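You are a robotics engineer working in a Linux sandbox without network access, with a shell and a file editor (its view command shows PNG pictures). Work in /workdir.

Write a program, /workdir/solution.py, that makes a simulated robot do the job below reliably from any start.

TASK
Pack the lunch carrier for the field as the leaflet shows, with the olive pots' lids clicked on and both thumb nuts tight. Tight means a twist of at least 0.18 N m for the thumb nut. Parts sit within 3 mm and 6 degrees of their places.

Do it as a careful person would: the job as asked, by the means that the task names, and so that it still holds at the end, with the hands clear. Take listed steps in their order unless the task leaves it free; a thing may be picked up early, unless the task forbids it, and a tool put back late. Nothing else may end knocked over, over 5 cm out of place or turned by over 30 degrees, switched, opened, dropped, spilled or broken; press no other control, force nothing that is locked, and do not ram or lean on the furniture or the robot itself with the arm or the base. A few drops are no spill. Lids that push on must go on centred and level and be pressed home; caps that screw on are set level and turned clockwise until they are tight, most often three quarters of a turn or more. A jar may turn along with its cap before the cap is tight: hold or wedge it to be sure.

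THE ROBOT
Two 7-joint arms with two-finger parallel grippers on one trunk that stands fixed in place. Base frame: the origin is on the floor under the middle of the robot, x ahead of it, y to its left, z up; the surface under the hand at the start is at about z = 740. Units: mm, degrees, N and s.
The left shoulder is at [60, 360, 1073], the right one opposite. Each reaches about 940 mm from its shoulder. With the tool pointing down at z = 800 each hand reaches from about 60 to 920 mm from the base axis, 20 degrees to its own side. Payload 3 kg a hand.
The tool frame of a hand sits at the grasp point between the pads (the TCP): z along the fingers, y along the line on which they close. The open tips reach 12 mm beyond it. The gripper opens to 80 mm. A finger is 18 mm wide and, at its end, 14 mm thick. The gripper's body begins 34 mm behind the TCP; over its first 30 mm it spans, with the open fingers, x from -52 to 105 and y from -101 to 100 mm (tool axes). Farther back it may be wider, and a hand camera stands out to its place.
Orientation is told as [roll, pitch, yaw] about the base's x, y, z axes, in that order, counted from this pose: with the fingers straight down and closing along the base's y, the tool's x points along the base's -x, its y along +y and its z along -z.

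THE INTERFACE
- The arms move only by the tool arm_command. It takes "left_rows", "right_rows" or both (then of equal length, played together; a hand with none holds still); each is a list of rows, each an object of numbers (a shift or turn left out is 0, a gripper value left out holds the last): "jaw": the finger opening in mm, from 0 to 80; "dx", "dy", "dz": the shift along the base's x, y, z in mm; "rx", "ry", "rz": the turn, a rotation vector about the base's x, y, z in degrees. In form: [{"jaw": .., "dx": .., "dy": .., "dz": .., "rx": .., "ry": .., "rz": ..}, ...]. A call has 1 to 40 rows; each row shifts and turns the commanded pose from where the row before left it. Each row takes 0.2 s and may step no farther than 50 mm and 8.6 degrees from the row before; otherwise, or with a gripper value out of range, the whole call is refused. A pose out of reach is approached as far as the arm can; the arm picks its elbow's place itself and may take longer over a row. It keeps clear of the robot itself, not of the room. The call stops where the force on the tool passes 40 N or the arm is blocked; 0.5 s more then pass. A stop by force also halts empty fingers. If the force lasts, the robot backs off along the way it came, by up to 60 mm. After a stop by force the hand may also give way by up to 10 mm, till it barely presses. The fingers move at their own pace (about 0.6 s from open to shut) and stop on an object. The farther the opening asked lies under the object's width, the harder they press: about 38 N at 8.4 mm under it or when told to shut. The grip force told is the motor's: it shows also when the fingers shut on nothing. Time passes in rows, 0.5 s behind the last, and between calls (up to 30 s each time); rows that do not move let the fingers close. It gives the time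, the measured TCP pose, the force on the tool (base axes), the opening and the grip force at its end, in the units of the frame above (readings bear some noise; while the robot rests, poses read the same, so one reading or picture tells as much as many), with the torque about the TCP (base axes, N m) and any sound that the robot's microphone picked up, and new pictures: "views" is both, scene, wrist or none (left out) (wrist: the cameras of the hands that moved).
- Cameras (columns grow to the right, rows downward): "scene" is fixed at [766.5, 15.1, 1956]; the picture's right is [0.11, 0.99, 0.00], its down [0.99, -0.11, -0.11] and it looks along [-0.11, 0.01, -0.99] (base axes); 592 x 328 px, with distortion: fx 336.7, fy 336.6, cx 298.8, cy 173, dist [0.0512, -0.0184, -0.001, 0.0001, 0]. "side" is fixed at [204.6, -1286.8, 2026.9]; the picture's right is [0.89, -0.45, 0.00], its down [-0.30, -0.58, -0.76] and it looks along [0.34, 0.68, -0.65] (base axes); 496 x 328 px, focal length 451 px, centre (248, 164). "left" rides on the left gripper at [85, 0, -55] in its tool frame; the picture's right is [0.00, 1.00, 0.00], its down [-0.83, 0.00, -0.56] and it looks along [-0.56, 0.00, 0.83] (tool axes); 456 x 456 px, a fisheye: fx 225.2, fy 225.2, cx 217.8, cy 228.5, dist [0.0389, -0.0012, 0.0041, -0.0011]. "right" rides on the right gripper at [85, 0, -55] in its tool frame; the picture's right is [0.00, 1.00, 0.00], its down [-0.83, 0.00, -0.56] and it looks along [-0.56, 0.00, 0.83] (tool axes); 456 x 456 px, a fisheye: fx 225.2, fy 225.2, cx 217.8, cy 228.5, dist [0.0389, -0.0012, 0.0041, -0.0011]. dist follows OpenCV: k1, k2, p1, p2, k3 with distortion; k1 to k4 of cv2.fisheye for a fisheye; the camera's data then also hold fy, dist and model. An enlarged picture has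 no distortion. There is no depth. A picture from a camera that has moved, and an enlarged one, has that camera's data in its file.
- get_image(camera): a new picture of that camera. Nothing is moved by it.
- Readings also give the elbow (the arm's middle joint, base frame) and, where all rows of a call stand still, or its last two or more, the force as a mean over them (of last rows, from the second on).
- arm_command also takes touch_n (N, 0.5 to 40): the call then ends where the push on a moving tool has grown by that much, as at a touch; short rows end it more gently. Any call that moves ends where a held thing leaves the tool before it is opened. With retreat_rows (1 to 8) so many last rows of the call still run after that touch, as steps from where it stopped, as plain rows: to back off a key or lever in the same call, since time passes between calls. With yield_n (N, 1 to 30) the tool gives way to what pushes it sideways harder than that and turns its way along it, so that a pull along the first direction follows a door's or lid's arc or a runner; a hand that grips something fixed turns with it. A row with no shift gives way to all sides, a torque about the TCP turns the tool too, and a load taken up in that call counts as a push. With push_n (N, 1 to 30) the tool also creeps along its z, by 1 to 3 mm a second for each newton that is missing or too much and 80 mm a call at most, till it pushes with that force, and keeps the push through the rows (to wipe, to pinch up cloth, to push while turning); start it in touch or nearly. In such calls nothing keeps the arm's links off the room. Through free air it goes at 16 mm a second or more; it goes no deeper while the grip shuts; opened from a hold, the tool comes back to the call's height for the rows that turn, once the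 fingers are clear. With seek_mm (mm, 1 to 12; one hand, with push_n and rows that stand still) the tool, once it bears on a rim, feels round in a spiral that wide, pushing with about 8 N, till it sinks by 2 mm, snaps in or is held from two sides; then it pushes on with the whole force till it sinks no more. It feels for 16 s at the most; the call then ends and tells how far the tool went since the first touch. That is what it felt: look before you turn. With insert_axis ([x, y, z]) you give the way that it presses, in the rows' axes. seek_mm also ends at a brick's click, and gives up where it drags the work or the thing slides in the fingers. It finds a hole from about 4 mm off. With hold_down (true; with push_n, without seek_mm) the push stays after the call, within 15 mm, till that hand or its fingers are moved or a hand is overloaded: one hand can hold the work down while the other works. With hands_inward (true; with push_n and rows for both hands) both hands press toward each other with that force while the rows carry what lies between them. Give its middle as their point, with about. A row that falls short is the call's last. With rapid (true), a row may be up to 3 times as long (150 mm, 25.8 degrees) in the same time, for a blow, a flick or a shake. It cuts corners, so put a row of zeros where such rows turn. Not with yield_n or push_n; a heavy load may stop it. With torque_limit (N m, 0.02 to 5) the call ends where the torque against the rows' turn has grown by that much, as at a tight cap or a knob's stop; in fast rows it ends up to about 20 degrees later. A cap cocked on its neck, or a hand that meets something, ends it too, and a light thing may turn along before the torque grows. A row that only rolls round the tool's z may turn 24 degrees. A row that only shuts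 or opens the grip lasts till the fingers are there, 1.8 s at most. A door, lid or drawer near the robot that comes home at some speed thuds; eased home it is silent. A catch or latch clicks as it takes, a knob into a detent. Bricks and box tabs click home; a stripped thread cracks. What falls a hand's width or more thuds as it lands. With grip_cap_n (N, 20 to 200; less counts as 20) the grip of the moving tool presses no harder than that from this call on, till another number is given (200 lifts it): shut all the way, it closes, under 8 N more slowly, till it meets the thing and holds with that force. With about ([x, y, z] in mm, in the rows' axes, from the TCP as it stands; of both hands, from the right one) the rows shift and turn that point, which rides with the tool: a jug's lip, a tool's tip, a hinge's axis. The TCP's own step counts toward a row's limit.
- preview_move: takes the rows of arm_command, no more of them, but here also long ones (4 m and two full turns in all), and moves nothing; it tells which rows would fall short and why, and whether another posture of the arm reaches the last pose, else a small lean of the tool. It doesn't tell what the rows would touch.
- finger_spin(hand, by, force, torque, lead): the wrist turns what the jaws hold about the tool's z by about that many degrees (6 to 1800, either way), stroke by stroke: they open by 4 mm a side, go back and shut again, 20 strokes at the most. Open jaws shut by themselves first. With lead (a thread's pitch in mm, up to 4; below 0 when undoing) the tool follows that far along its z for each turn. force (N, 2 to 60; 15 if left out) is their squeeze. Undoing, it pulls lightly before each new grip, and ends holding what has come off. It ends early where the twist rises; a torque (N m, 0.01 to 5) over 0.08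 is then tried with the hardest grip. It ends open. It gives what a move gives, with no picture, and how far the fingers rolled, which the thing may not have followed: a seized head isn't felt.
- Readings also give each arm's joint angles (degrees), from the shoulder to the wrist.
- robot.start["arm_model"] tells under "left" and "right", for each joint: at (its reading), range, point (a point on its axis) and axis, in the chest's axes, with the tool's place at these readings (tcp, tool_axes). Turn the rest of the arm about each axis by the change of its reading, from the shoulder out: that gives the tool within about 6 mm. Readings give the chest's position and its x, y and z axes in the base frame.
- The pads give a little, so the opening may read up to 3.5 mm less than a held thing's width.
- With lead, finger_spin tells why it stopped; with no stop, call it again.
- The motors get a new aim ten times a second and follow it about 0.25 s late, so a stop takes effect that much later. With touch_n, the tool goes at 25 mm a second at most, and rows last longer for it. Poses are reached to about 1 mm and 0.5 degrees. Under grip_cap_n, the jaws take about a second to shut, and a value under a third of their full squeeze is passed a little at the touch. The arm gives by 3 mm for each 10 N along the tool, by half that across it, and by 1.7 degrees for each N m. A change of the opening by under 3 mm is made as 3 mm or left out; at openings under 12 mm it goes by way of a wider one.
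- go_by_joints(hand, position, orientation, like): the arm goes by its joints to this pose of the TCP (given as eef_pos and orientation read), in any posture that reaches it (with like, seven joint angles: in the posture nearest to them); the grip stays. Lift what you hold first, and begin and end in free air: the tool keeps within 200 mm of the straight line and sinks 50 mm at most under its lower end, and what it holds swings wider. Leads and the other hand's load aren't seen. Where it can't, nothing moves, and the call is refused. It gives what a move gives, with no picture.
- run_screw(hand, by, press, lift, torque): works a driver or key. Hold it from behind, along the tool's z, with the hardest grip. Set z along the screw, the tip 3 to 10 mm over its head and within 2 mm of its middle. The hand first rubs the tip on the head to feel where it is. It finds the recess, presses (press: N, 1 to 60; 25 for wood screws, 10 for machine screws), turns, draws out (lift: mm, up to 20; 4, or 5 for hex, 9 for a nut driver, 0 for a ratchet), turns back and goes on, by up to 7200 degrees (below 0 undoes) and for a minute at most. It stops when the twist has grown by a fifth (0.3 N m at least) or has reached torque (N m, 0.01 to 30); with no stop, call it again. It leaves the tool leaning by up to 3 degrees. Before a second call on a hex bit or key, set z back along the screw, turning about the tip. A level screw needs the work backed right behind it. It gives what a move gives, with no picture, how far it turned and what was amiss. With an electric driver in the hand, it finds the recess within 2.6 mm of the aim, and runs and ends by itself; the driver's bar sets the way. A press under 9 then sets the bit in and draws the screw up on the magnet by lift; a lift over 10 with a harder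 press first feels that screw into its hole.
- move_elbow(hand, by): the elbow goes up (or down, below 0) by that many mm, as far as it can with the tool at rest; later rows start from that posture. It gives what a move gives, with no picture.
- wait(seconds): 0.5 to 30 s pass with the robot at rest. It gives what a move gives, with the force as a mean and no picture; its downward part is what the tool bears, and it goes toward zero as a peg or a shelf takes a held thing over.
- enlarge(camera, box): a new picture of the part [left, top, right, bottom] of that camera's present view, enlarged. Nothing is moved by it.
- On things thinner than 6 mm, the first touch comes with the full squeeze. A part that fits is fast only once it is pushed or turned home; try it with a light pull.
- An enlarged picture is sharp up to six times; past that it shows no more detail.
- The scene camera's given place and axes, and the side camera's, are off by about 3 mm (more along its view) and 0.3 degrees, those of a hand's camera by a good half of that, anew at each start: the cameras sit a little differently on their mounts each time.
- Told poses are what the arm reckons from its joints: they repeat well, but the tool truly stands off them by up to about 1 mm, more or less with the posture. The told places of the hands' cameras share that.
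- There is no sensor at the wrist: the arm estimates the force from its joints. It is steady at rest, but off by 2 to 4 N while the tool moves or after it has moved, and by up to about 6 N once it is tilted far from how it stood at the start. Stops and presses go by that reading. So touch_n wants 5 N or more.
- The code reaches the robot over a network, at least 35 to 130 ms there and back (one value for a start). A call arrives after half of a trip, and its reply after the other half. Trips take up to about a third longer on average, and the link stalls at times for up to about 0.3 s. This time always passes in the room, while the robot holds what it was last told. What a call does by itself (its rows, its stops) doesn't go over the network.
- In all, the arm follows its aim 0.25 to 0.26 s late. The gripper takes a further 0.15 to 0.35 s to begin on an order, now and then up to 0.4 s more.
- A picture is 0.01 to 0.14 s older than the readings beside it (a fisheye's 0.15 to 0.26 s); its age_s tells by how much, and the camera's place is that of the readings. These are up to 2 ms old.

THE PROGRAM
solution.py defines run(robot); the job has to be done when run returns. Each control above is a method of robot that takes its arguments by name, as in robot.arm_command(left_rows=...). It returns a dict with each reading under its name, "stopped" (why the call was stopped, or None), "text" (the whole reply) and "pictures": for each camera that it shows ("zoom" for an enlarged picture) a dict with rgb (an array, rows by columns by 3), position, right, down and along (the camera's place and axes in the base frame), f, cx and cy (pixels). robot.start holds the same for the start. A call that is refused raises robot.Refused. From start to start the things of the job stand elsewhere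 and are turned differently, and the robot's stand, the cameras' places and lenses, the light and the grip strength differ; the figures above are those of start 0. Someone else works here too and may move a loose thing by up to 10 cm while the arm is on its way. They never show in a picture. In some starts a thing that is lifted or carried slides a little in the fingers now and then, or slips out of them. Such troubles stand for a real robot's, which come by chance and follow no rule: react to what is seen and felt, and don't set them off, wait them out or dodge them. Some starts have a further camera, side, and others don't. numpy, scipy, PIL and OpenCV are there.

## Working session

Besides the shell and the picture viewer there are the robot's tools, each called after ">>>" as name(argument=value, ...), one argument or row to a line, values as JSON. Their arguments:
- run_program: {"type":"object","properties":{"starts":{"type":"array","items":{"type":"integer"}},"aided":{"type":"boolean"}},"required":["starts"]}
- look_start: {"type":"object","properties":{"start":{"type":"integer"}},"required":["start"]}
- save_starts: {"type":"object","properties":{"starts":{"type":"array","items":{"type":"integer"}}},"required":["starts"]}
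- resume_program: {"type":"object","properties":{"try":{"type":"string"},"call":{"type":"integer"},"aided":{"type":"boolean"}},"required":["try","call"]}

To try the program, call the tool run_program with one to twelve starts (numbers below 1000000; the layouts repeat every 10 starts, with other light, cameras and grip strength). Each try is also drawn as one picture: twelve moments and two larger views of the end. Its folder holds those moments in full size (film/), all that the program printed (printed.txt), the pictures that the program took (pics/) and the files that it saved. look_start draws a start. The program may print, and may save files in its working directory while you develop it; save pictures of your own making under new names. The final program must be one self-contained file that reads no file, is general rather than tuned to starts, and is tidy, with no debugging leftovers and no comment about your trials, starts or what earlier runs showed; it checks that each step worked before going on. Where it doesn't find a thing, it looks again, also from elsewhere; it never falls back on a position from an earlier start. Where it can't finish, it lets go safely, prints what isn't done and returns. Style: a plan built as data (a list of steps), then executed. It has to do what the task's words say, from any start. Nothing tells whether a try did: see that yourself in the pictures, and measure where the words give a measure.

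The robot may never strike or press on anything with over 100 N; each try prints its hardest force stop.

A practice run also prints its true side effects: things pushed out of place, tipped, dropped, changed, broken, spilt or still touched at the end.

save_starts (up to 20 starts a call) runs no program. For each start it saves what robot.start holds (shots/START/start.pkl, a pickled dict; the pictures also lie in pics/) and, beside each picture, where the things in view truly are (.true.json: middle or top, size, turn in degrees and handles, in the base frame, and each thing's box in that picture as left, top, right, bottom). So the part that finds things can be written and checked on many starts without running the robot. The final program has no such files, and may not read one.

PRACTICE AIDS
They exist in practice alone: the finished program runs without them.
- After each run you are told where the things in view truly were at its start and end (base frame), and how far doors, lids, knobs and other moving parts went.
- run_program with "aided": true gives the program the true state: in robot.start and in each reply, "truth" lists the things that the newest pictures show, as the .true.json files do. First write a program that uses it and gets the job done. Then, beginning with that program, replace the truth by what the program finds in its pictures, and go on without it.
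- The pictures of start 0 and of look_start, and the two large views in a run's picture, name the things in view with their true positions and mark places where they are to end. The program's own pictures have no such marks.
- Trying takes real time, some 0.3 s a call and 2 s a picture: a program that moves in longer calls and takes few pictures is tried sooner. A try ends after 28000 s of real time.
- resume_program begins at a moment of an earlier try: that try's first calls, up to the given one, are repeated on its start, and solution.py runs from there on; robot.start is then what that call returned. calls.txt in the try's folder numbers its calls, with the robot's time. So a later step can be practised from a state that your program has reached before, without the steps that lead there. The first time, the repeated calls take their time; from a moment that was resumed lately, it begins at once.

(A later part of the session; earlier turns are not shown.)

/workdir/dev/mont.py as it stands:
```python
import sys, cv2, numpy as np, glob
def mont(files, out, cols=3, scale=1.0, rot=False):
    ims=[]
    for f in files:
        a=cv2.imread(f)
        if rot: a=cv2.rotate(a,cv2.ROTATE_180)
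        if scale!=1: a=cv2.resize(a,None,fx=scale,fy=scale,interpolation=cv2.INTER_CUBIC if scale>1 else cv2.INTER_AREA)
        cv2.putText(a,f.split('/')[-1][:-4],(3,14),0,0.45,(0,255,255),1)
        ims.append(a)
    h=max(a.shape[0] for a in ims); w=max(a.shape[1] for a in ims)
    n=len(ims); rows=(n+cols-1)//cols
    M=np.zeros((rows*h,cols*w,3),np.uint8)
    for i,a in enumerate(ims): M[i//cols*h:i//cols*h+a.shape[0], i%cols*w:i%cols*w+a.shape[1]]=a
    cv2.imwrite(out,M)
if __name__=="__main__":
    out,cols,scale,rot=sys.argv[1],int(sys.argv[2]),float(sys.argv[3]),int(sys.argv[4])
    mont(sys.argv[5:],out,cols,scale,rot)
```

```bash
cd /workdir; head -22 runs/007_start0/printed.txt; Z=($(ls runs/007_start0/pics/*zoom.png)); python3 dev/mont.py tmp/a.png 2 1.5 1 ${Z[@]:0:4}
```

```text
there [699.6 199.8 899.9] [0.2, 0.1, -90.3] [-0.7 -0.8 -0.1] [0.04, 0.04, 0.03] 80.1 0.1 10.0 None [5.3, 30.8, 9.8, 101.8, -7.0, 47.9, -71.8]
zero [699.6 199.4 900.2] [0.2, 0.1, -90.1] [-1.  -0.7  0.2] [-0.03, -0.03, 0.03] 80.1 0.1 10.9 None [5.3, 30.8, 9.8, 101.8, -7.0, 47.8, -71.7]
zero [699.6 199.4 900.2] [0.2, 0.1, -90.1] [-1.1 -0.7  0.2] [-0.02, -0.04, 0.04] 80.1 0.0 11.7 None [5.3, 30.8, 9.8, 101.8, -7.0, 47.8, -71.7]
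zero [699.6 199.4 900.1] [0.2, 0.1, -90.1] [-1.1 -0.7  0.2] [-0.03, -0.05, 0.03] 80.1 0.0 12.4 None [5.3, 30.8, 9.8, 101.8, -7.0, 47.8, -71.7]
dx.3 [699.6 199.4 900.2] [0.2, 0.1, -90.1] [-1.1 -0.7  0.2] [-0.02, -0.04, 0.04] 80.1 0.0 13.2 None [5.3, 30.8, 9.8, 101.8, -7.0, 47.8, -71.7]
dx.3 [700.7 199.2 900.1] [0.2, 0.1, -90.1] [-1.5 -0.7  0.4] [-0.04, -0.07, -0.01] 80.1 0.0 13.9 None [5.3, 30.9, 9.8, 101.5, -7.0, 47.9, -71.7]
dx.3 [700.6 199.2 900. ] [0.2, 0.1, -90.1] [-1.5 -0.9  0.4] [-0.03, -0.04, -0.01] 80.1 0.1 14.8 None [5.3, 30.9, 9.8, 101.5, -7.0, 47.9, -71.7]
dx.3 [700.6 199.2 900.1] [0.3, 0.1, -90.1] [-1.4 -0.8  0.4] [-0.03, -0.07, 0.01] 80.1 0.0 15.5 None [5.3, 30.9, 9.8, 101.5, -7.0, 47.9, -71.7]
dx.3 [701.4 199.2 900.2] [0.2, 0.1, -90.1] [-1.4 -0.9  0.6] [0.11, 0.01, 0.12] 80.1 0.0 16.2 None [5.3, 31.1, 9.8, 101.3, -7.0, 48.0, -71.7]
dy-.3 [701.4 199.1 900.4] [0.3, 0.1, -90.1] [-1.1 -1.   0.7] [0.11, 0.04, 0.11] 80.1 0.1 17.0 None [5.3, 31.0, 9.8, 101.3, -7.0, 48.0, -71.7]
dy-.3 [701.4 199.1 900.3] [0.2, 0.1, -90.1] [-1.1 -1.   0.7] [0.12, 0.03, 0.11] 80.1 0.1 17.8 None [5.3, 31.0, 9.8, 101.3, -7.0, 48.0, -71.7]
dy-.3 [701.3 198.  900.6] [0.3, 0.1, -90.1] [-1.2 -1.   0.4] [0.1, -0.05, 0.04] 80.1 0.1 18.5 None [5.4, 31.1, 9.8, 101.3, -7.0, 48.0, -71.6]
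dy-.3 [701.2 198.2 900.5] [0.2, 0.1, -90.1] [-1.2 -1.   0.4] [0.1, -0.04, 0.05] 80.1 0.1 19.2 None [5.4, 31.1, 9.8, 101.3, -7.0, 48.0, -71.6]
dy-.3 [701.3 198.2 900.5] [0.2, 0.1, -90.1] [-1.2 -1.   0.4] [0.1, -0.05, 0.03] 80.1 0.0 20.0 None [5.4, 31.1, 9.8, 101.3, -7.0, 48.0, -71.6]
rz.3 [701.2 197.5 900.6] [0.3, 0.1, -89.6] [-0.3 -1.3  0.9] [0.16, 0.01, 0.03] 80.1 0.1 20.8 None [5.5, 31.1, 9.7, 101.3, -7.0, 48.0, -71.1]
rz.3 [701.2 197.8 900.6] [0.2, 0.1, -89.6] [-0.5 -1.5  1.1] [0.14, -0.07, 0.12] 80.1 0.0 21.5 None [5.5, 31.1, 9.7, 101.3, -7.0, 48.0, -71.1]
rz.3 [701.2 197.7 900.6] [0.3, 0.1, -89.1] [-1.2 -1.7  1.4] [0.1, 0.03, -0.02] 80.1 0.0 22.2 None [5.6, 31.1, 9.7, 101.3, -6.9, 48.0, -70.6]
dz-2 [701.3 198.  898.5] [0.2, 0.1, -89.1] [-1.7 -2.4  1.4] [0.11, -0.04, 0.07] 80.1 0.1 23.0 None [5.6, 31.2, 9.6, 101.3, -7.0, 47.8, -70.6]
dz-2 [701.2 198.1 896.3] [0.2, 0.1, -89.1] [-2.2 -3.   1.2] [0.27, -0.12, 0.05] 80.1 0.0 23.7 None [5.6, 31.4, 9.6, 101.3, -7.0, 47.6, -70.6]
dz-2 [701.2 197.7 894.2] [0.3, 0.1, -89.1] [-2.3 -2.6  1.3] [0.29, -0.17, 0.11] 80.1 0.1 24.5 None [5.6, 31.6, 9.6, 101.4, -7.0, 47.4, -70.5]
fix [700.1 199.7 890.4] [-0.2, -0.2, -89.9] [-0.5 -1.4  1.3] [-0.04, -0.03, 0.12] 80.1 0.0 25.3 None [5.1, 31.9, 9.9, 101.5, -6.8, 47.4, -71.7]
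fix [700.1 201.  889.1] [-0.2, -0.1, -89.8] [-0.4 -0.1  1.5] [-0.08, -0.02, 0.03] 80.1 0.0 26.1 None [5.1, 32.0, 9.8, 101.5, -6.8, 47.3, -71.7]
```

View /workdir/tmp/a.png

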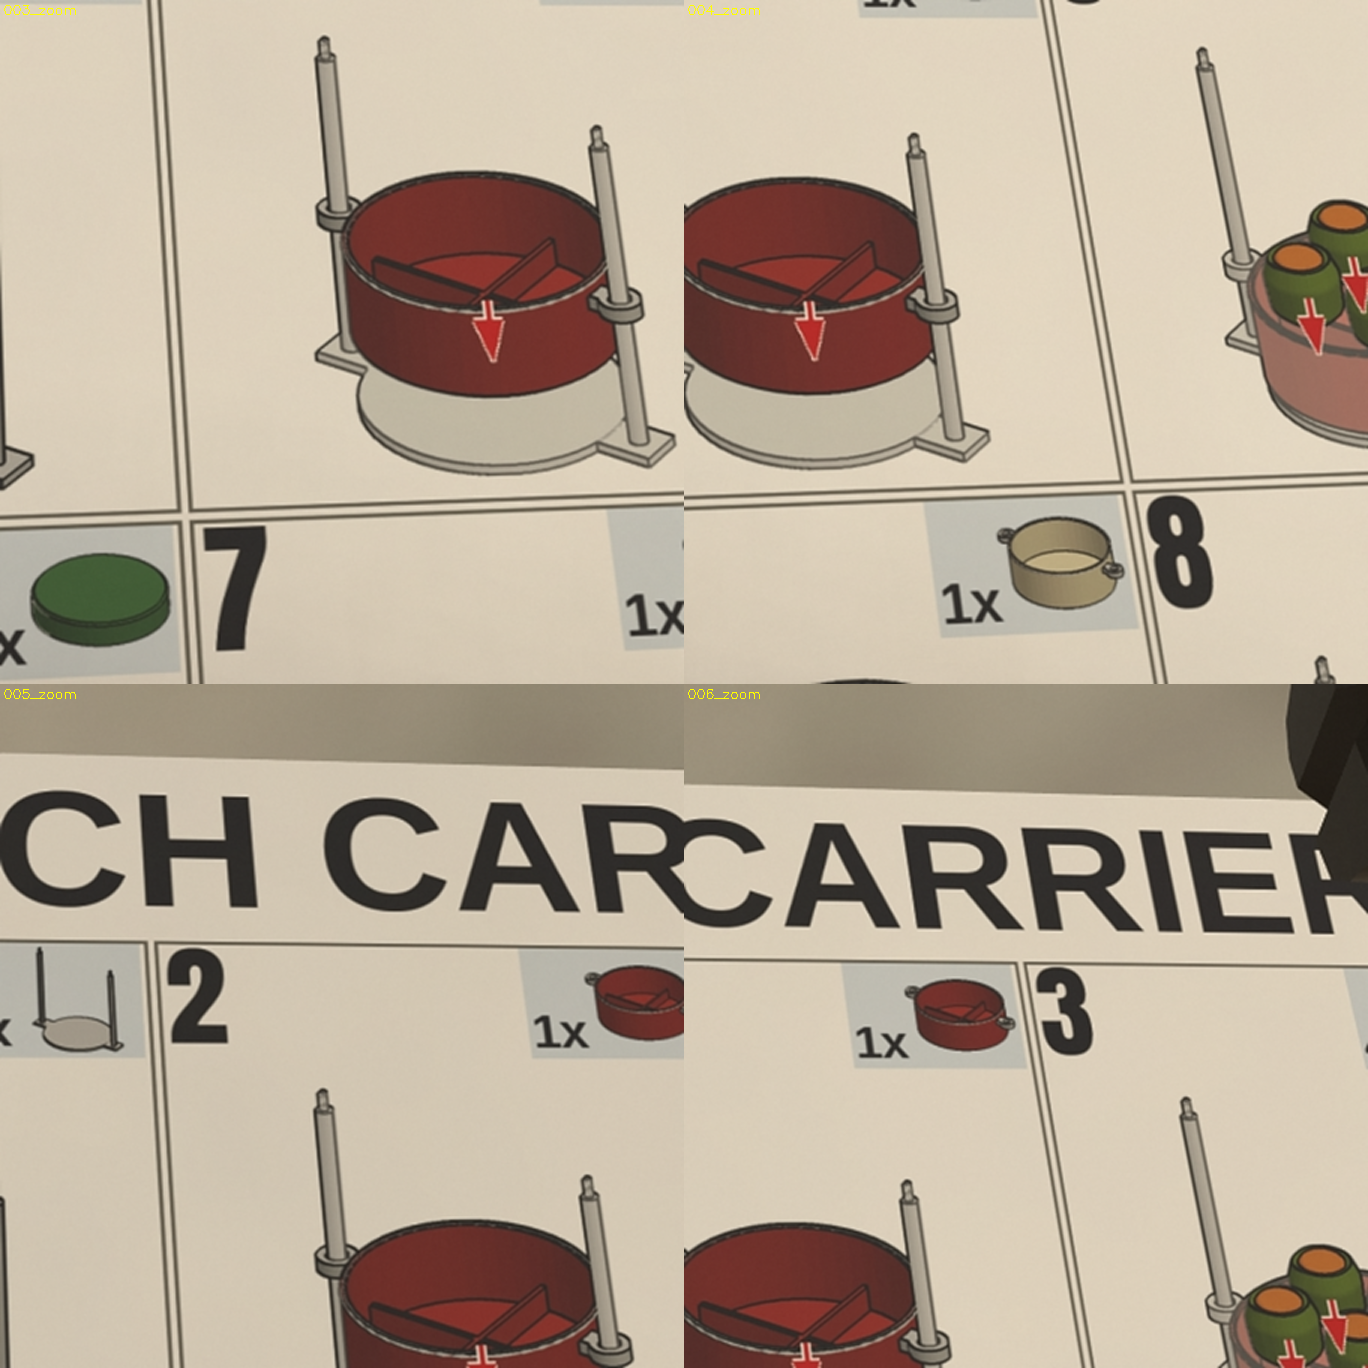

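```bash
cd /workdir; cat > dev/base1.py <<'EOF'
import numpy as np, cv2, json
from scipy.spatial.transform import Rotation as Rot
DOWN = np.diag([-1.0, 1.0, -1.0])
UP = np.array([0, 0, 1.0])
def unit(deg):
    return np.array([np.cos(np.radians(deg)), np.sin(np.radians(deg)), 0.0])
def turn(v):
    return Rot.from_rotvec(v, degrees=True).as_matrix()
def attitude(yaw, lean=0.0, toward=0.0):
    """fingers down, turned by yaw, wrist leaning toward the bearing"""
    return turn(lean * np.cross(UP, unit(toward))) @ turn(yaw * UP) @ DOWN
def project(cam, P):
    P = np.atleast_2d(np.asarray(P, float)) - cam["position"]
    x, y, z = P @ cam["right"], P @ cam["down"], P @ cam["along"]
    r = np.hypot(x, y) + 1e-9
    t = np.arctan2(r, z); k = cam["dist"]
    s = t * (1 + k[0]*t**2 + k[1]*t**4 + k[2]*t**6 + k[3]*t**8) / r
    return np.stack([cam["f"]*x*s+cam["cx"], cam["f"]*y*s+cam["cy"]], -1)
class Arm:
    def __init__(s, robot, side):
        s.robot, s.side, s.sign = robot, side, 1 if side == "left" else -1
        s.shoulder = np.array([60, 360*s.sign, 1073.0])
        s.take(robot.start); s.aim = (s.p, s.R)
    def take(s, r):
        s.last = r
        s.p = np.array(r[s.side+"_eef_pos"], float)
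        s.R = Rot.from_euler("xyz", r[s.side+"_orientation"], degrees=True).as_matrix() @ DOWN
        s.gap = r[s.side+"_finger_gap"]; s.F = np.array(r[s.side+"_wrist_force"]); s.T=np.array(r[s.side+"_ft_torque"])
        return r
    def slack(s, p, R):
        v = p - 207*R[:, 2] - s.shoulder
        a = v @ R[:, 2]
        return 719.4 - np.hypot(a, np.sqrt(v@v - a*a) - 88)
    def split(s, R):
        ax = np.cross(-UP, R[:, 2]); n = np.linalg.norm(ax)
        tilt = ax / max(n, 1e-9) * np.degrees(np.arctan2(n, -R[2, 2]))
        M = turn(-tilt) @ R @ DOWN
        yaw = np.degrees(np.arctan2(M[1, 0], M[0, 0]))
        mid = -60*s.sign
        return (yaw - mid + 180) % 360 - 180 + mid, tilt
    def rows(s, rows, **k):
        return s.take(s.robot.arm_command(**{s.side+"_rows": rows}, **k))
    def go(s, p=None, R=None, jaw=None, step=40, hold=0, **k):
        p0, R0 = s.aim
        p = p0 if p is None else np.array(p, float); R = R0 if R is None else R
        if s.slack(p, R) < 3: print("!! slack", s.slack(p, R))
        (y0, t0), (y1, t1) = s.split(R0), s.split(R)
        n = max(1, int(np.ceil(max(np.linalg.norm(p-p0)/step, np.hypot(y1-y0, np.linalg.norm(t1-t0))/8))))
        rows, prev = [], R0
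        for i in range(1, n+1):
            Ri = turn(t0+(t1-t0)*i/n) @ turn((y0+(y1-y0)*i/n)*UP) @ DOWN
            w = Rot.from_matrix(Ri @ prev.T).as_rotvec(degrees=True); prev = Ri
            row = dict(zip(("dx","dy","dz","rx","ry","rz"), map(float, np.r_[(p-p0)/n, w])))
            if jaw is not None: row["jaw"] = jaw
            rows.append(row)
        rows += [{"dx":0.0}]*hold
        s.aim = (p, R)
        while rows:
            r = s.rows(rows[:40], **k); rows=rows[40:]
            if r["stopped"]: print("STOP", r["stopped"]); s.aim=(s.p, s.R); break
        if np.linalg.norm(s.p-s.aim[0])>2.5: print("off aim", s.p-s.aim[0]); s.aim=(s.p,s.R)
        return r
    def by(s, d, **k): return s.go(s.aim[0]+np.array(d,float), **k)
    def show(s, t):
        extra=[l for l in s.last["text"].split("\n") if not l.startswith(("left","right","chest","clock"))]
        print(f"{t:10s}", s.p, s.last[s.side+"_orientation"], "F", s.F, "T", s.T, "gap", s.gap, s.last[s.side+"_finger_force"], "t", s.last["clock"], extra)
    def cam(s):
        return dict(f=225.2, cx=217.8, cy=228.5, dist=[0.0389,-0.0012,0.0041,-0.0011], position=s.p + s.R @ [85,0,-55], right=s.R @ [0,1,0], down=s.R @ [-0.826,0,-0.5636], along=s.R @ [-0.5636,0,0.826])
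    def zoom(s, P, half):
        c = s.cam(); u = project(c, P)[0]
        h = max(38, half*225/np.linalg.norm(np.array(P)-c["position"]))
        b = [int(u[0]-h), int(u[1]-h), int(u[0]+h), int(u[1]+h)]
        b = [max(b[0],0),max(b[1],0),min(b[2],456),min(b[3],456)]
        return s.robot.enlarge(camera=s.side, box=b)["pictures"]["zoom"]
    def view(s, P, dist, R):
        return s.go(np.array(P) - dist*(R @ [-0.5636,0,0.826]) - R @ [85,0,-55], R, hold=3)
EOF
cat dev/base1.py > solution.py; cat >> solution.py <<'EOF'
def run(robot):
    L, R = Arm(robot,"left"), Arm(robot,"right")
    R.go([880,-160,1020], attitude(0,40,180), hold=3)
    R.go([910,-190,990], attitude(0,45,180), hold=3)
    for b in ([130,190,206,266],[90,190,166,266],[50,190,126,266]):
        robot.enlarge(camera="right", box=b)
    # observer
    R.go([600,-330,1050], attitude(0))
    R.view([810,20,900],330,attitude(55,25,235))
    C=np.array([911.5,245,0]); G=C+63.5*unit(172); Rm=attitude(-98)
    L.go(G+[0,0,850],Rm,jaw=20,hold=2); L.show("above")
    L.go(G+[0,0,790],step=15,hold=1); L.show("down")
    L.rows([{"jaw":0}]); L.show("grip")
    L.by([0,0,60],step=15,hold=3,views="wrist"); L.show("up")
    robot.enlarge(camera="left", box=[0,0,456,456])
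    L.by([-30,0,110],step=25); L.show("up")
    G=np.array([810.4,20,0])+63.5*unit(157); Rm=attitude(-113)
    L.go(G+[0,0,1000],Rm,step=25); L.show("over")
    L.go(G+[0,0,950],Rm,step=25,hold=3,views="wrist"); L.show("over")
    R.zoom([810,20,920],110)
    for i in range(10):
        L.by([0,0,-3],step=1.5,hold=1); L.show("in")
        if i in (4,9): R.zoom([810,20,920],110)
    robot.get_image(camera="left")
EOF
```

```text
(no output)
```

>>> run_program(
  starts=[0],
)

```text
start 0: the program ran to its end; ended at 35 s after 29 calls; force stops 0; side effects: none; picture: runs/008_start0/film.png
truly, at the start (base frame, mm): carrier frame middle [810.0, 20.0, 835.0], turned -90.0 degrees; red lunch tin middle [911.0, 245.0, 767.0], turned -75.0 degrees; stuffed pepper middle [596.0, 341.0, 759.0], turned -81.0 degrees; stuffed pepper middle [594.0, 273.0, 759.0], turned -66.0 degrees; stuffed pepper middle [615.0, 200.0, 759.0], turned -50.0 degrees; stuffed pepper middle [697.0, 73.0, 759.0], turned -11.0 degrees; blue lunch tin middle [819.0, -183.0, 767.0], turned -94.0 degrees; olive pot middle [623.0, -159.0, 754.0], turned -91.0 degrees; olive pot middle [705.0, -142.0, 754.0], turned -98.0 degrees; cream lunch tin middle [784.0, 453.0, 767.0], turned 1.0 degrees; sesame bread ring middle [639.0, -29.0, 752.0], turned -78.0 degrees; carrier lid middle [821.0, -373.0, 751.0], turned -99.0 degrees; carrier handle middle [741.0, 219.0, 761.0], turned -64.0 degrees; olive pot lid middle [605.0, -294.0, 745.0], turned -93.0 degrees; olive pot lid middle [688.0, -289.0, 745.0], turned -112.0 degrees; thumb nut middle [607.0, -391.0, 746.0], turned -78.0 degrees
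truly, at the end (base frame, mm): carrier frame middle [810.0, 20.0, 835.0], turned -90.0 degrees; red lunch tin middle [808.0, 268.0, 767.0], turned -105.0 degrees; stuffed pepper middle [596.0, 341.0, 759.0], turned -81.0 degrees; stuffed pepper middle [594.0, 273.0, 759.0], turned -66.0 degrees; stuffed pepper middle [615.0, 200.0, 759.0], turned -50.0 degrees; stuffed pepper middle [697.0, 73.0, 759.0], turned -11.0 degrees; blue lunch tin middle [819.0, -183.0, 767.0], turned -94.0 degrees; olive pot middle [623.0, -159.0, 754.0], turned -91.0 degrees; olive pot middle [705.0, -142.0, 754.0], turned -98.0 degrees; cream lunch tin middle [784.0, 453.0, 767.0], turned 1.0 degrees; sesame bread ring middle [639.0, -29.0, 752.0], turned -78.0 degrees; carrier lid middle [821.0, -373.0, 751.0], turned -99.0 degrees; carrier handle middle [739.0, 219.0, 761.0], turned -64.0 degrees; olive pot lid middle [605.0, -294.0, 745.0], turned -93.0 degrees; olive pot lid middle [688.0, -289.0, 745.0], turned -112.0 degrees; thumb nut middle [607.0, -391.0, 746.0], turned -78.0 degrees
above      [848.9 252.5 849.8] [0.0, 0.0, -98.0] F [ 0.3 -1.2 -1. ] T [0.09 0.04 0.05] gap 20.1 0.1 t 13.1 []
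down       [848.3 253.2 789.6] [0.0, 0.0, -98.0] F [-1.5 -1.6  2. ] T [ 0.24 -0.12  0.15] gap 20.1 0.0 t 14.7 []
grip       [848.2 253.3 789.5] [0.0, -0.1, -97.9] F [-1.4 -1.1  1.9] T [ 0.23 -0.13  0.19] gap 4.5 37.8 t 15.8 []
up         [848.4 252.6 848.8] [-0.2, 0.0, -98.0] F [-0.7 -1.  -1. ] T [-0.01  0.03 -0.05] gap 4.5 38.3 t 17.8 []
STOP stopped in row 4 (left hand): the held thing left the tool; the commanded pose is now the measured one
up         [825.5 253.  933.1] [0.0, 0.0, -97.9] F [-2.8  0.9  1.1] T [ 0.   -0.19 -0.07] gap 0.0 29.7 t 19.2 ['stopped in row 4 (left hand): the held thing left the tool; the commanded pose is now the measured one']
over       [ 751.9   45.6 1000.2] [0.1, 0.2, -113.0] F [-1.1  1.3  2. ] T [-0.18 -0.06  0.09] gap 0.0 29.6 t 21.8 []
over       [751.3  45.1 950.6] [0.1, 0.1, -113.0] F [-0.8 -1.5 -0.1] T [-0.04 -0.05  0.06] gap 0.0 29.5 t 23.3 []
in         [751.4  45.  947. ] [0.1, 0.1, -113.0] F [-0.8 -1.2  0.3] T [0.15 0.07 0.09] gap 0.0 28.9 t 24.6 []
in         [751.4  44.8 943.7] [0.1, 0.1, -113.0] F [-0.4 -1.1  0.4] T [ 0.21 -0.05  0.23] gap 0.0 29.5 t 25.7 []
in         [751.5  45.  941.5] [0.1, 0.1, -113.0] F [-0.1 -1.6  0. ] T [0.14 0.01 0.22] gap 0.0 29.2 t 26.9 []
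in         [751.6  44.9 938.1] [0.1, 0.1, -113.0] F [ 0.2 -1.1  0.5] T [0.27 0.01 0.2 ] gap 0.0 29.0 t 28.0 []
in         [751.6  44.6 934.8] [0.1, 0.1, -113.0] F [-0.8 -0.2  0.3] T [-0.09 -0.12  0.06] gap 0.0 29.0 t 29.1 []
in         [751.5  44.7 932.1] [0.1, 0.1, -113.0] F [-2.3  0.3  0.4] T [-0.13 -0.23  0.11] gap 0.0 29.2 t 30.4 []
in         [751.6  44.7 929.6] [0.1, 0.1, -113.0] F [-1.4  1.7  0. ] T [-0.18 -0.16  0.1 ] gap 0.0 29.2 t 31.5 []
in         [751.5  44.8 926.5] [0.1, 0.1, -113.0] F [-0.7  1.4  1. ] T [-0.04 -0.07  0.17] gap 0.0 29.7 t 32.6 []
in         [751.4  44.9 923.6] [0.1, 0.1, -113.0] F [-1.1  0.8  1. ] T [-0.15 -0.09  0.17] gap 0.0 28.9 t 33.8 []
in         [751.6  44.7 920. ] [0.1, 0.1, -113.0] F [-1.3  1.1  0.6] T [-0.05 -0.21  0.02] gap 0.0 29.2 t 35.0 []
```

```bash
cd /workdir; ls runs/008_start0/pics | grep png | tr '\n' ' '; P=runs/008_start0/pics; python3 dev/mont.py tmp/a.png 3 1.3 1 $P/003_zoom.png $P/004_zoom.png $P/005_zoom.png $P/011_left.png $P/012_zoom.png $P/017_zoom.png
```

```text
000_left.png 000_right.png 000_scene.png 000_side.png 003_zoom.png 004_zoom.png 005_zoom.png 013_left.png 014_zoom.png 018_left.png 019_zoom.png 026_zoom.png 033_zoom.png 034_left.png [ WARN:0@0.030] global loadsave.cpp:275 findDecoder imread_('runs/008_start0/pics/011_left.png'): can't open/read file: check file path/integrity
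Traceback (most recent call last):
  File "/workdir/dev/mont.py", line 17, in <module>
    mont(sys.argv[5:],out,cols,scale,rot)
    ~~~~^^^^^^^^^^^^^^^^^^^^^^^^^^^^^^^^^
  File "/workdir/dev/mont.py", line 7, in mont
    if scale!=1: a=cv2.resize(a,None,fx=scale,fy=scale,interpolation=cv2.INTER_CUBIC if scale>1 else cv2.INTER_AREA)
                   ~~~~~~~~~~^^^^^^^^^^^^^^^^^^^^^^^^^^^^^^^^^^^^^^^^^^^^^^^^^^^^^^^^^^^^^^^^^^^^^^^^^^^^^^^^^^^^^^^
cv2.error: OpenCV(4.12.0) /io/opencv/modules/imgproc/src/resize.cpp:4208: error: (-215:Assertion failed) !ssize.empty() in function 'resize'
```

View /workdir/tmp/a.png

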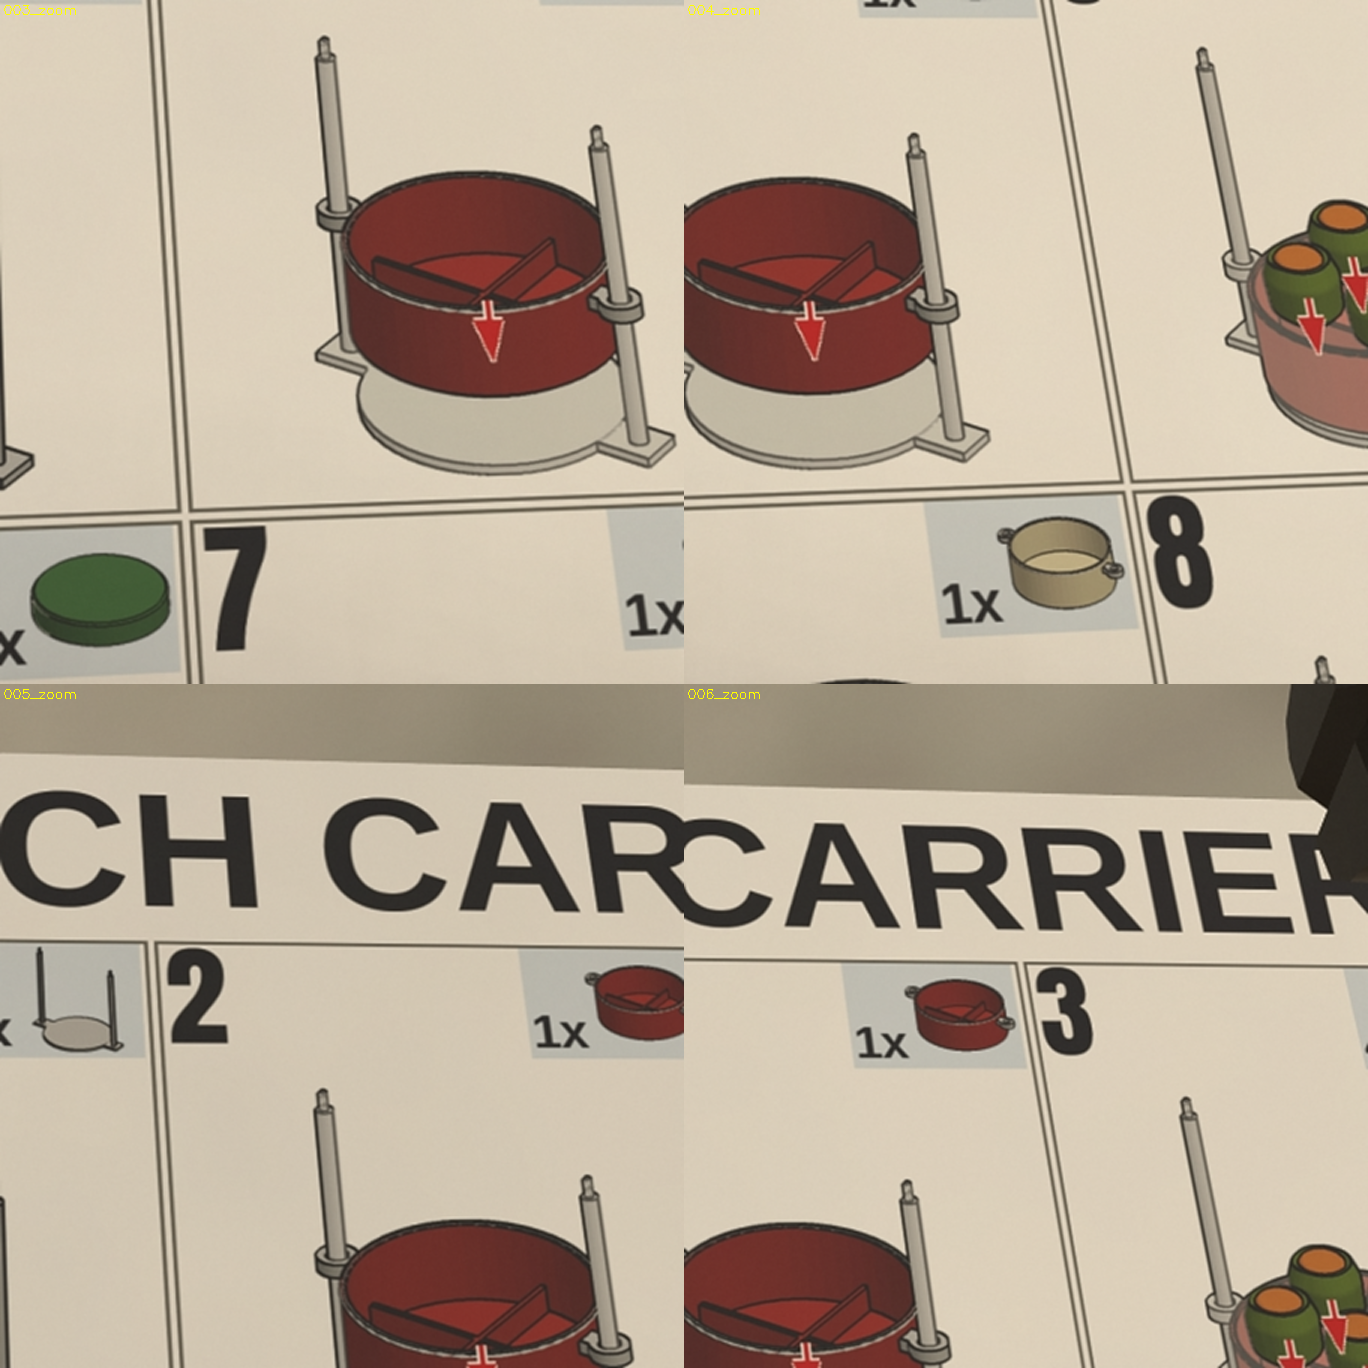

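```bash
cd /workdir; P=runs/008_start0/pics; python3 dev/mont.py tmp/a.png 3 1.1 1 $P/003_zoom.png $P/004_zoom.png $P/005_zoom.png $P/013_left.png $P/014_zoom.png $P/018_left.png
```

```text
(no output)
```

View /workdir/tmp/a.png

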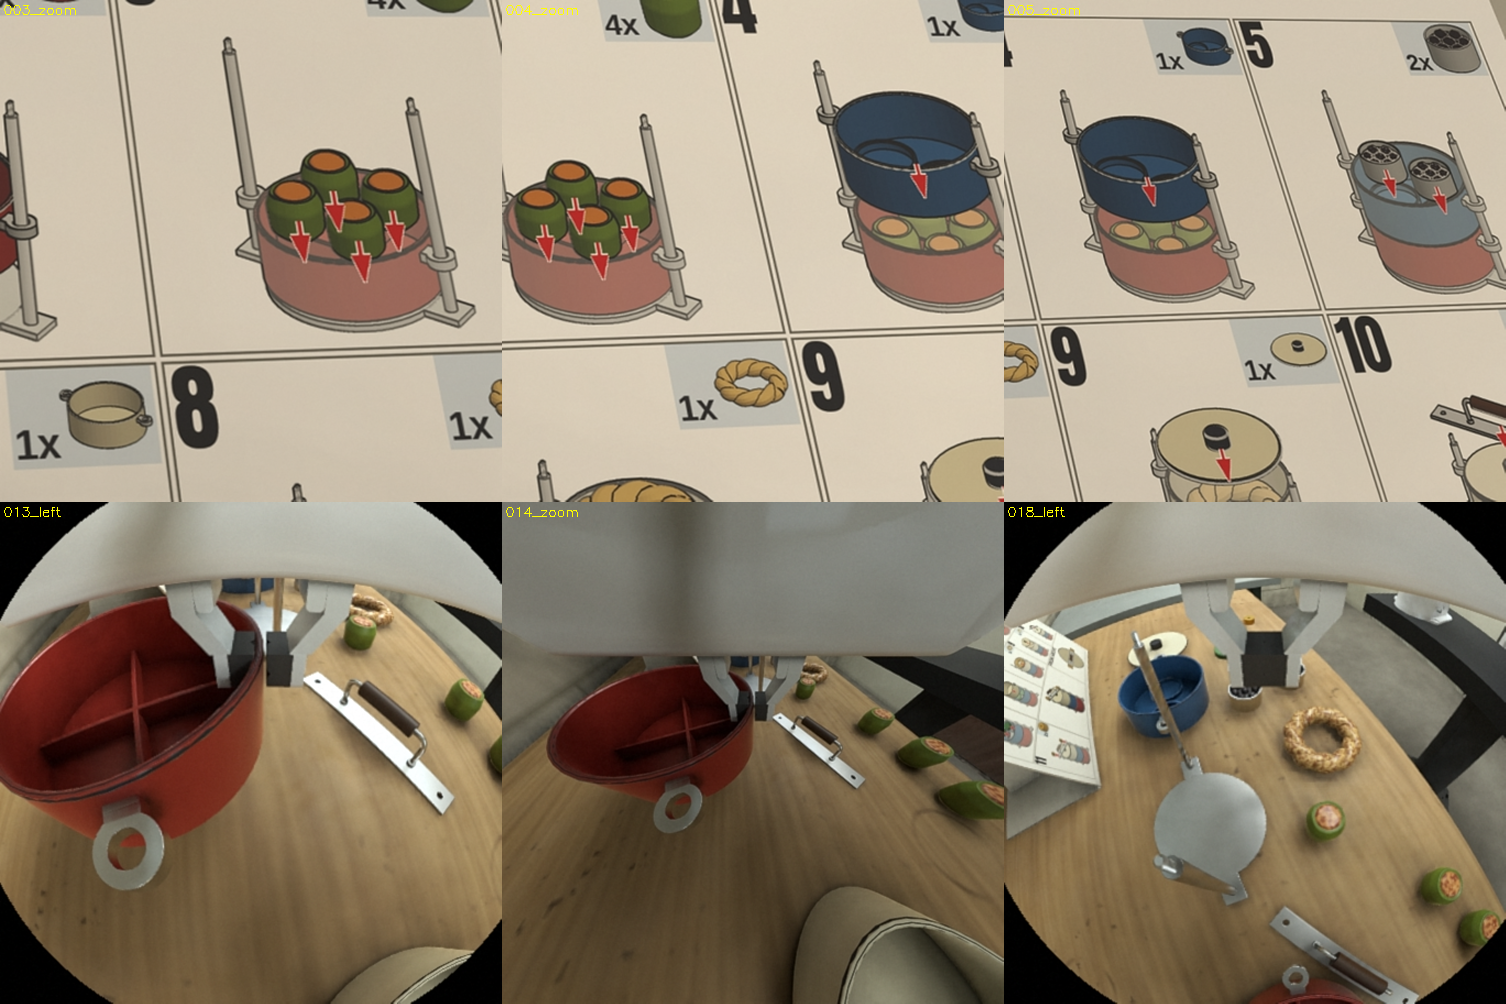

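```bash
cd /workdir; cat dev/base1.py > solution.py; cat >> solution.py <<'EOF'
def run(robot):
    L, R = Arm(robot,"left"), Arm(robot,"right")
    C=np.array([911.5,245,0]); G=C+63.5*unit(172); Rm=attitude(-98)
    L.go(G+[0,0,850],Rm,jaw=20,hold=2); L.show("above")
    L.go(G+[0,0,788],step=15,hold=1); L.show("down")
    L.rows([{"jaw":0}]); L.show("grip")
    L.rows([{"dx":0.0}]*2,views="wrist")
    L.by([0,0,20],step=10,hold=3,views="wrist"); L.show("up")
    L.take(robot.wait(seconds=10)); L.show("wait"); robot.get_image(camera="left")
    for i in range(4):
        L.by([-30,0,110],step=25); L.show("up")
        L.by([30,0,-110],step=25,hold=2,views="wrist"); L.show("down")
EOF
```

```text
(no output)
```

>>> run_program(
  starts=[0,10,20],
)

```text
start 0: the program ran to its end; ended at 34 s after 15 calls; force stops 0; side effects: lc tin0 is still touched; picture: runs/009_start0/film.png
truly, at the start (base frame, mm): carrier frame middle [810.0, 20.0, 835.0], turned -90.0 degrees; red lunch tin middle [911.0, 245.0, 767.0], turned -75.0 degrees; stuffed pepper middle [596.0, 341.0, 759.0], turned -81.0 degrees; stuffed pepper middle [594.0, 273.0, 759.0], turned -66.0 degrees; stuffed pepper middle [615.0, 200.0, 759.0], turned -50.0 degrees; stuffed pepper middle [697.0, 73.0, 759.0], turned -11.0 degrees; blue lunch tin middle [819.0, -183.0, 767.0], turned -94.0 degrees; olive pot middle [623.0, -159.0, 754.0], turned -91.0 degrees; olive pot middle [705.0, -142.0, 754.0], turned -98.0 degrees; cream lunch tin middle [784.0, 453.0, 767.0], turned 1.0 degrees; sesame bread ring middle [639.0, -29.0, 752.0], turned -78.0 degrees; carrier lid middle [821.0, -373.0, 751.0], turned -99.0 degrees; carrier handle middle [741.0, 219.0, 761.0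], turned -64.0 degrees; olive pot lid middle [605.0, -294.0, 745.0], turned -93.0 degrees; olive pot lid middle [688.0, -289.0, 745.0], turned -112.0 degrees; thumb nut middle [607.0, -391.0, 746.0], turned -78.0 degrees
truly, at the end (base frame, mm): carrier frame middle [810.0, 20.0, 835.0], turned -90.0 degrees; red lunch tin middle [911.0, 244.0, 787.0], turned -76.0 degrees; stuffed pepper middle [596.0, 341.0, 759.0], turned -81.0 degrees; stuffed pepper middle [594.0, 273.0, 759.0], turned -66.0 degrees; stuffed pepper middle [615.0, 200.0, 759.0], turned -50.0 degrees; stuffed pepper middle [697.0, 73.0, 759.0], turned -11.0 degrees; blue lunch tin middle [819.0, -183.0, 767.0], turned -94.0 degrees; olive pot middle [623.0, -159.0, 754.0], turned -91.0 degrees; olive pot middle [705.0, -142.0, 754.0], turned -98.0 degrees; cream lunch tin middle [784.0, 453.0, 767.0], turned 1.0 degrees; sesame bread ring middle [639.0, -29.0, 752.0], turned -78.0 degrees; carrier lid middle [821.0, -373.0, 751.0], turned -99.0 degrees; carrier handle middle [741.0, 219.0, 761.0], turned -64.0 degrees; olive pot lid middle [605.0, -294.0, 745.0], turned -93.0 degrees; olive pot lid middle [688.0, -289.0, 745.0], turned -112.0 degrees; thumb nut middle [607.0, -391.0, 746.0], turned -78.0 degrees
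above      [848.6 252.6 848.9] [-0.1, 0.1, -98.1] F [0.1 0.1 1.1] T [-0.01  0.07  0.04] gap 20.1 0.0 t 3.7 []
down       [849.  252.4 787.6] [-0.1, 0.1, -98.0] F [-0.2 -0.4  1. ] T [-0.13  0.01  0.1 ] gap 20.1 0.0 t 5.5 []
grip       [848.7 252.6 788. ] [0.1, 0.1, -98.0] F [ 0.  -0.4  1.4] T [ 0.04 -0.08  0.14] gap 4.8 38.7 t 6.4 []
up         [847.7 252.6 807.5] [0.0, 0.1, -98.0] F [-0.7 -0.5  0.1] T [ 0.09  0.15 -0.03] gap 4.5 38.5 t 8.9 []
wait       [847.7 252.6 807.3] [0.0, 0.1, -98.0] F [-0.7 -0.5 -0.1] T [ 0.11  0.14 -0.01] gap 4.5 37.7 t 19.4 []
up         [818.3 253.4 917.5] [0.0, 0.0, -98.0] F [-1.3 -2.3 -0.6] T [ 0.15 -0.06  0.03] gap 4.5 37.9 t 21.2 []
down       [848.4 253.3 807.1] [0.0, 0.1, -98.0] F [-0.8 -1.7 -1.8] T [0.1  0.06 0.14] gap 4.5 38.0 t 23.2 []
up         [818.3 252.5 917.1] [-0.1, 0.0, -98.0] F [ 0.1 -0.3 -1.6] T [-0.05  0.2   0.  ] gap 4.5 37.9 t 24.9 []
down       [848.3 252.7 806.9] [0.0, 0.1, -98.0] F [ 0.  -1.2 -1.1] T [0.2  0.17 0.12] gap 4.5 38.4 t 26.8 []
up         [818.1 253.1 917.3] [0.0, 0.0, -98.0] F [-0.6  2.1 -2.6] T [-0.16  0.17  0.02] gap 4.5 37.7 t 28.5 []
down       [847.8 253.  807.3] [0.0, 0.1, -98.0] F [-2.6  0.1 -0.5] T [-0.1  -0.12 -0.06] gap 4.5 38.1 t 30.5 []
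up         [817.7 253.1 917.4] [-0.1, 0.1, -98.0] F [0.2 0.4 0.4] T [0.1  0.2  0.03] gap 4.5 37.6 t 32.0 []
down       [847.9 253.1 807.6] [0.0, 0.1, -98.0] F [-2.4 -0.5 -1.6] T [ 0.19 -0.05  0.11] gap 4.5 37.8 t 34.0 []

start 10: the program ran to its end; ended at 36 s after 15 calls; force stops 0; side effects: lc tin0 is still touched; picture: runs/009_start10/film.png
truly, at the start (base frame, mm): carrier frame middle [810.0, 20.0, 835.0], turned -90.0 degrees; red lunch tin middle [911.0, 245.0, 767.0], turned -75.0 degrees; stuffed pepper middle [596.0, 341.0, 759.0], turned -81.0 degrees; stuffed pepper middle [594.0, 273.0, 759.0], turned -66.0 degrees; stuffed pepper middle [615.0, 200.0, 759.0], turned -50.0 degrees; stuffed pepper middle [697.0, 73.0, 759.0], turned -11.0 degrees; blue lunch tin middle [819.0, -183.0, 767.0], turned -94.0 degrees; olive pot middle [623.0, -159.0, 754.0], turned -91.0 degrees; olive pot middle [705.0, -142.0, 754.0], turned -98.0 degrees; cream lunch tin middle [784.0, 453.0, 767.0], turned 1.0 degrees; sesame bread ring middle [639.0, -29.0, 752.0], turned -78.0 degrees; carrier lid middle [821.0, -373.0, 751.0], turned -99.0 degrees; carrier handle middle [741.0, 219.0, 761.0], turned -64.0 degrees; olive pot lid middle [605.0, -294.0, 745.0], turned -93.0 degrees; olive pot lid middle [688.0, -289.0, 745.0], turned -112.0 degrees; thumb nut middle [607.0, -391.0, 746.0], turned -78.0 degrees
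truly, at the end (base frame, mm): carrier frame middle [810.0, 20.0, 835.0], turned -90.0 degrees; red lunch tin middle [913.0, 245.0, 786.0], turned -74.0 degrees; stuffed pepper middle [596.0, 341.0, 759.0], turned -81.0 degrees; stuffed pepper middle [594.0, 273.0, 759.0], turned -66.0 degrees; stuffed pepper middle [615.0, 200.0, 759.0], turned -50.0 degrees; stuffed pepper middle [697.0, 73.0, 759.0], turned -11.0 degrees; blue lunch tin middle [819.0, -183.0, 767.0], turned -94.0 degrees; olive pot middle [623.0, -159.0, 754.0], turned -91.0 degrees; olive pot middle [705.0, -142.0, 754.0], turned -98.0 degrees; cream lunch tin middle [784.0, 453.0, 767.0], turned 1.0 degrees; sesame bread ring middle [639.0, -29.0, 752.0], turned -78.0 degrees; carrier lid middle [821.0, -373.0, 751.0], turned -99.0 degrees; carrier handle middle [741.0, 219.0, 761.0], turned -64.0 degrees; olive pot lid middle [605.0, -294.0, 745.0], turned -93.0 degrees; olive pot lid middle [688.0, -289.0, 745.0], turned -112.0 degrees; thumb nut middle [607.0, -391.0, 746.0], turned -78.0 degrees
above      [849.4 253.3 849.5] [0.0, 0.0, -98.1] F [-0.2  1.9  0.5] T [-0.02  0.06 -0.04] gap 20.1 0.0 t 3.6 []
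down       [849.  253.9 787.7] [0.0, 0.0, -98.1] F [0.5 1.9 1.9] T [-0.15 -0.03  0.02] gap 20.1 0.1 t 5.5 []
grip       [849.4 253.5 787.6] [0.2, 0.0, -98.2] F [0.1 1.5 2.8] T [-0.2  -0.09 -0.06] gap 4.5 35.8 t 6.7 []
up         [849.1 253.3 807.4] [-0.2, 0.0, -98.1] F [-0.5  2.3 -1.1] T [-0.18 -0.01  0.09] gap 4.5 35.9 t 9.4 []
wait       [849.1 253.3 807.4] [-0.2, 0.0, -98.1] F [-0.4  2.3 -1. ] T [-0.18  0.02  0.08] gap 4.5 36.3 t 20.0 []
up         [818.7 253.6 917.2] [-0.2, 0.0, -98.1] F [ 1.2  1.5 -0.1] T [-0.15  0.16  0.02] gap 4.5 35.3 t 22.0 []
down       [848.5 253.8 807.3] [-0.2, 0.0, -98.1] F [0.8 1.2 0.8] T [-0.15  0.07  0.02] gap 4.5 36.1 t 24.1 []
up         [819.4 253.9 917.8] [-0.2, 0.0, -98.1] F [ 0.3  0.6 -0.3] T [-0.2   0.09  0.02] gap 4.5 35.8 t 25.9 []
down       [849.8 253.5 807.6] [-0.2, 0.0, -98.1] F [ 0.4  1.4 -1.5] T [-0.11  0.15 -0.05] gap 4.5 36.1 t 28.7 []
up         [820.1 254.2 917. ] [-0.3, 0.0, -98.1] F [ 0.2  2.2 -1.8] T [-0.24 -0.01 -0.04] gap 4.5 35.5 t 30.3 []
down       [849.7 253.2 807.6] [-0.2, 0.0, -98.1] F [-0.6  1.5 -1.9] T [-0.1  -0.04  0.08] gap 4.5 35.6 t 32.4 []
up         [819.3 254.1 917.5] [-0.2, 0.0, -98.1] F [ 0.8  0.8 -0.4] T [ 0.05  0.22 -0.08] gap 4.5 36.1 t 34.0 []
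down       [850.  253.4 807.5] [-0.2, 0.0, -98.1] F [-0.3  1.9 -0.1] T [-0.19  0.01 -0.05] gap 4.5 36.1 t 36.1 []

start 20: the program ran to its end; ended at 35 s after 15 calls; force stops 0; side effects: lc tin0 is still touched; picture: runs/009_start20/film.png
truly, at the start (base frame, mm): carrier frame middle [810.0, 20.0, 835.0], turned -90.0 degrees; red lunch tin middle [911.0, 245.0, 767.0], turned -75.0 degrees; stuffed pepper middle [596.0, 341.0, 759.0], turned -81.0 degrees; stuffed pepper middle [594.0, 273.0, 759.0], turned -66.0 degrees; stuffed pepper middle [615.0, 200.0, 759.0], turned -50.0 degrees; stuffed pepper middle [697.0, 73.0, 759.0], turned -11.0 degrees; blue lunch tin middle [819.0, -183.0, 767.0], turned -94.0 degrees; olive pot middle [623.0, -159.0, 754.0], turned -91.0 degrees; olive pot middle [705.0, -142.0, 754.0], turned -98.0 degrees; cream lunch tin middle [784.0, 453.0, 767.0], turned 1.0 degrees; sesame bread ring middle [639.0, -29.0, 752.0], turned -78.0 degrees; carrier lid middle [821.0, -373.0, 751.0], turned -99.0 degrees; carrier handle middle [741.0, 219.0, 761.0], turned -64.0 degrees; olive pot lid middle [605.0, -294.0, 745.0], turned -93.0 degrees; olive pot lid middle [688.0, -289.0, 745.0], turned -112.0 degrees; thumb nut middle [607.0, -391.0, 746.0], turned -78.0 degrees
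truly, at the end (base frame, mm): carrier frame middle [810.0, 20.0, 835.0], turned -90.0 degrees; red lunch tin middle [912.0, 245.0, 786.0], turned -75.0 degrees; stuffed pepper middle [596.0, 341.0, 759.0], turned -81.0 degrees; stuffed pepper middle [594.0, 273.0, 759.0], turned -66.0 degrees; stuffed pepper middle [615.0, 200.0, 759.0], turned -50.0 degrees; stuffed pepper middle [697.0, 73.0, 759.0], turned -11.0 degrees; blue lunch tin middle [819.0, -183.0, 767.0], turned -94.0 degrees; olive pot middle [623.0, -159.0, 754.0], turned -91.0 degrees; olive pot middle [705.0, -142.0, 754.0], turned -98.0 degrees; cream lunch tin middle [784.0, 453.0, 767.0], turned 1.0 degrees; sesame bread ring middle [639.0, -29.0, 752.0], turned -78.0 degrees; carrier lid middle [821.0, -373.0, 751.0], turned -99.0 degrees; carrier handle middle [741.0, 219.0, 761.0], turned -64.0 degrees; olive pot lid middle [605.0, -294.0, 745.0], turned -93.0 degrees; olive pot lid middle [688.0, -289.0, 745.0], turned -112.0 degrees; thumb nut middle [607.0, -391.0, 746.0], turned -78.0 degrees
above      [848.4 253.6 850. ] [-0.2, -0.1, -98.0] F [-1.8  0.5 -1.1] T [ 0.02 -0.05  0.09] gap 20.3 0.0 t 3.6 []
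down       [848.5 253.3 788.5] [-0.2, 0.0, -98.0] F [-1.2 -1.2 -0.7] T [0.02 0.03 0.04] gap 20.3 0.1 t 5.3 []
grip       [849.  253.2 788.7] [0.1, -0.1, -98.0] F [-2.3 -0.8  0.1] T [-0.06 -0.2  -0.04] gap 4.6 37.1 t 6.5 []
up         [848.1 253.8 807.8] [-0.1, -0.2, -98.0] F [-0.5 -1.3 -2.7] T [0.03 0.02 0.01] gap 4.6 36.7 t 9.1 []
wait       [848.1 253.9 808. ] [-0.1, -0.2, -97.9] F [-0.4 -1.2 -2.5] T [0.03 0.02 0.02] gap 4.6 37.5 t 19.6 []
up         [818.5 254.  918. ] [-0.1, -0.2, -97.9] F [-0.4 -0.5 -2.1] T [-0.02  0.2   0.12] gap 4.6 37.0 t 21.4 []
down       [848.2 253.3 808.1] [-0.1, -0.2, -98.0] F [-0.1 -0.5 -1.9] T [ 0.02  0.13 -0.02] gap 4.6 37.0 t 23.4 []
up         [818.3 254.  917.9] [-0.1, -0.2, -97.9] F [-0.5  0.1 -2.4] T [-0.06  0.24  0.09] gap 4.6 36.9 t 25.1 []
down       [847.9 253.6 807.7] [0.0, -0.2, -98.0] F [ 0.1 -0.4 -1.6] T [0.02 0.2  0.04] gap 4.6 36.9 t 27.1 []
up         [818.2 253.9 918.3] [-0.1, -0.2, -97.9] F [ 0.2 -1.2 -2.3] T [0.1  0.15 0.03] gap 4.6 37.0 t 28.9 []
down       [848.3 253.5 808.3] [0.0, -0.2, -98.0] F [ 0.2  0.1 -0.9] T [-0.02  0.2   0.14] gap 4.6 37.1 t 30.8 []
up         [818.  253.6 918.1] [-0.1, -0.2, -97.9] F [ 1.3 -1.2 -2.4] T [0.   0.48 0.01] gap 4.6 36.5 t 32.5 []
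down       [848.6 253.3 808.6] [-0.1, -0.2, -98.0] F [-1.  -0.5 -1.5] T [ 0.09  0.12 -0.01] gap 4.6 37.2 t 35.3 []
```

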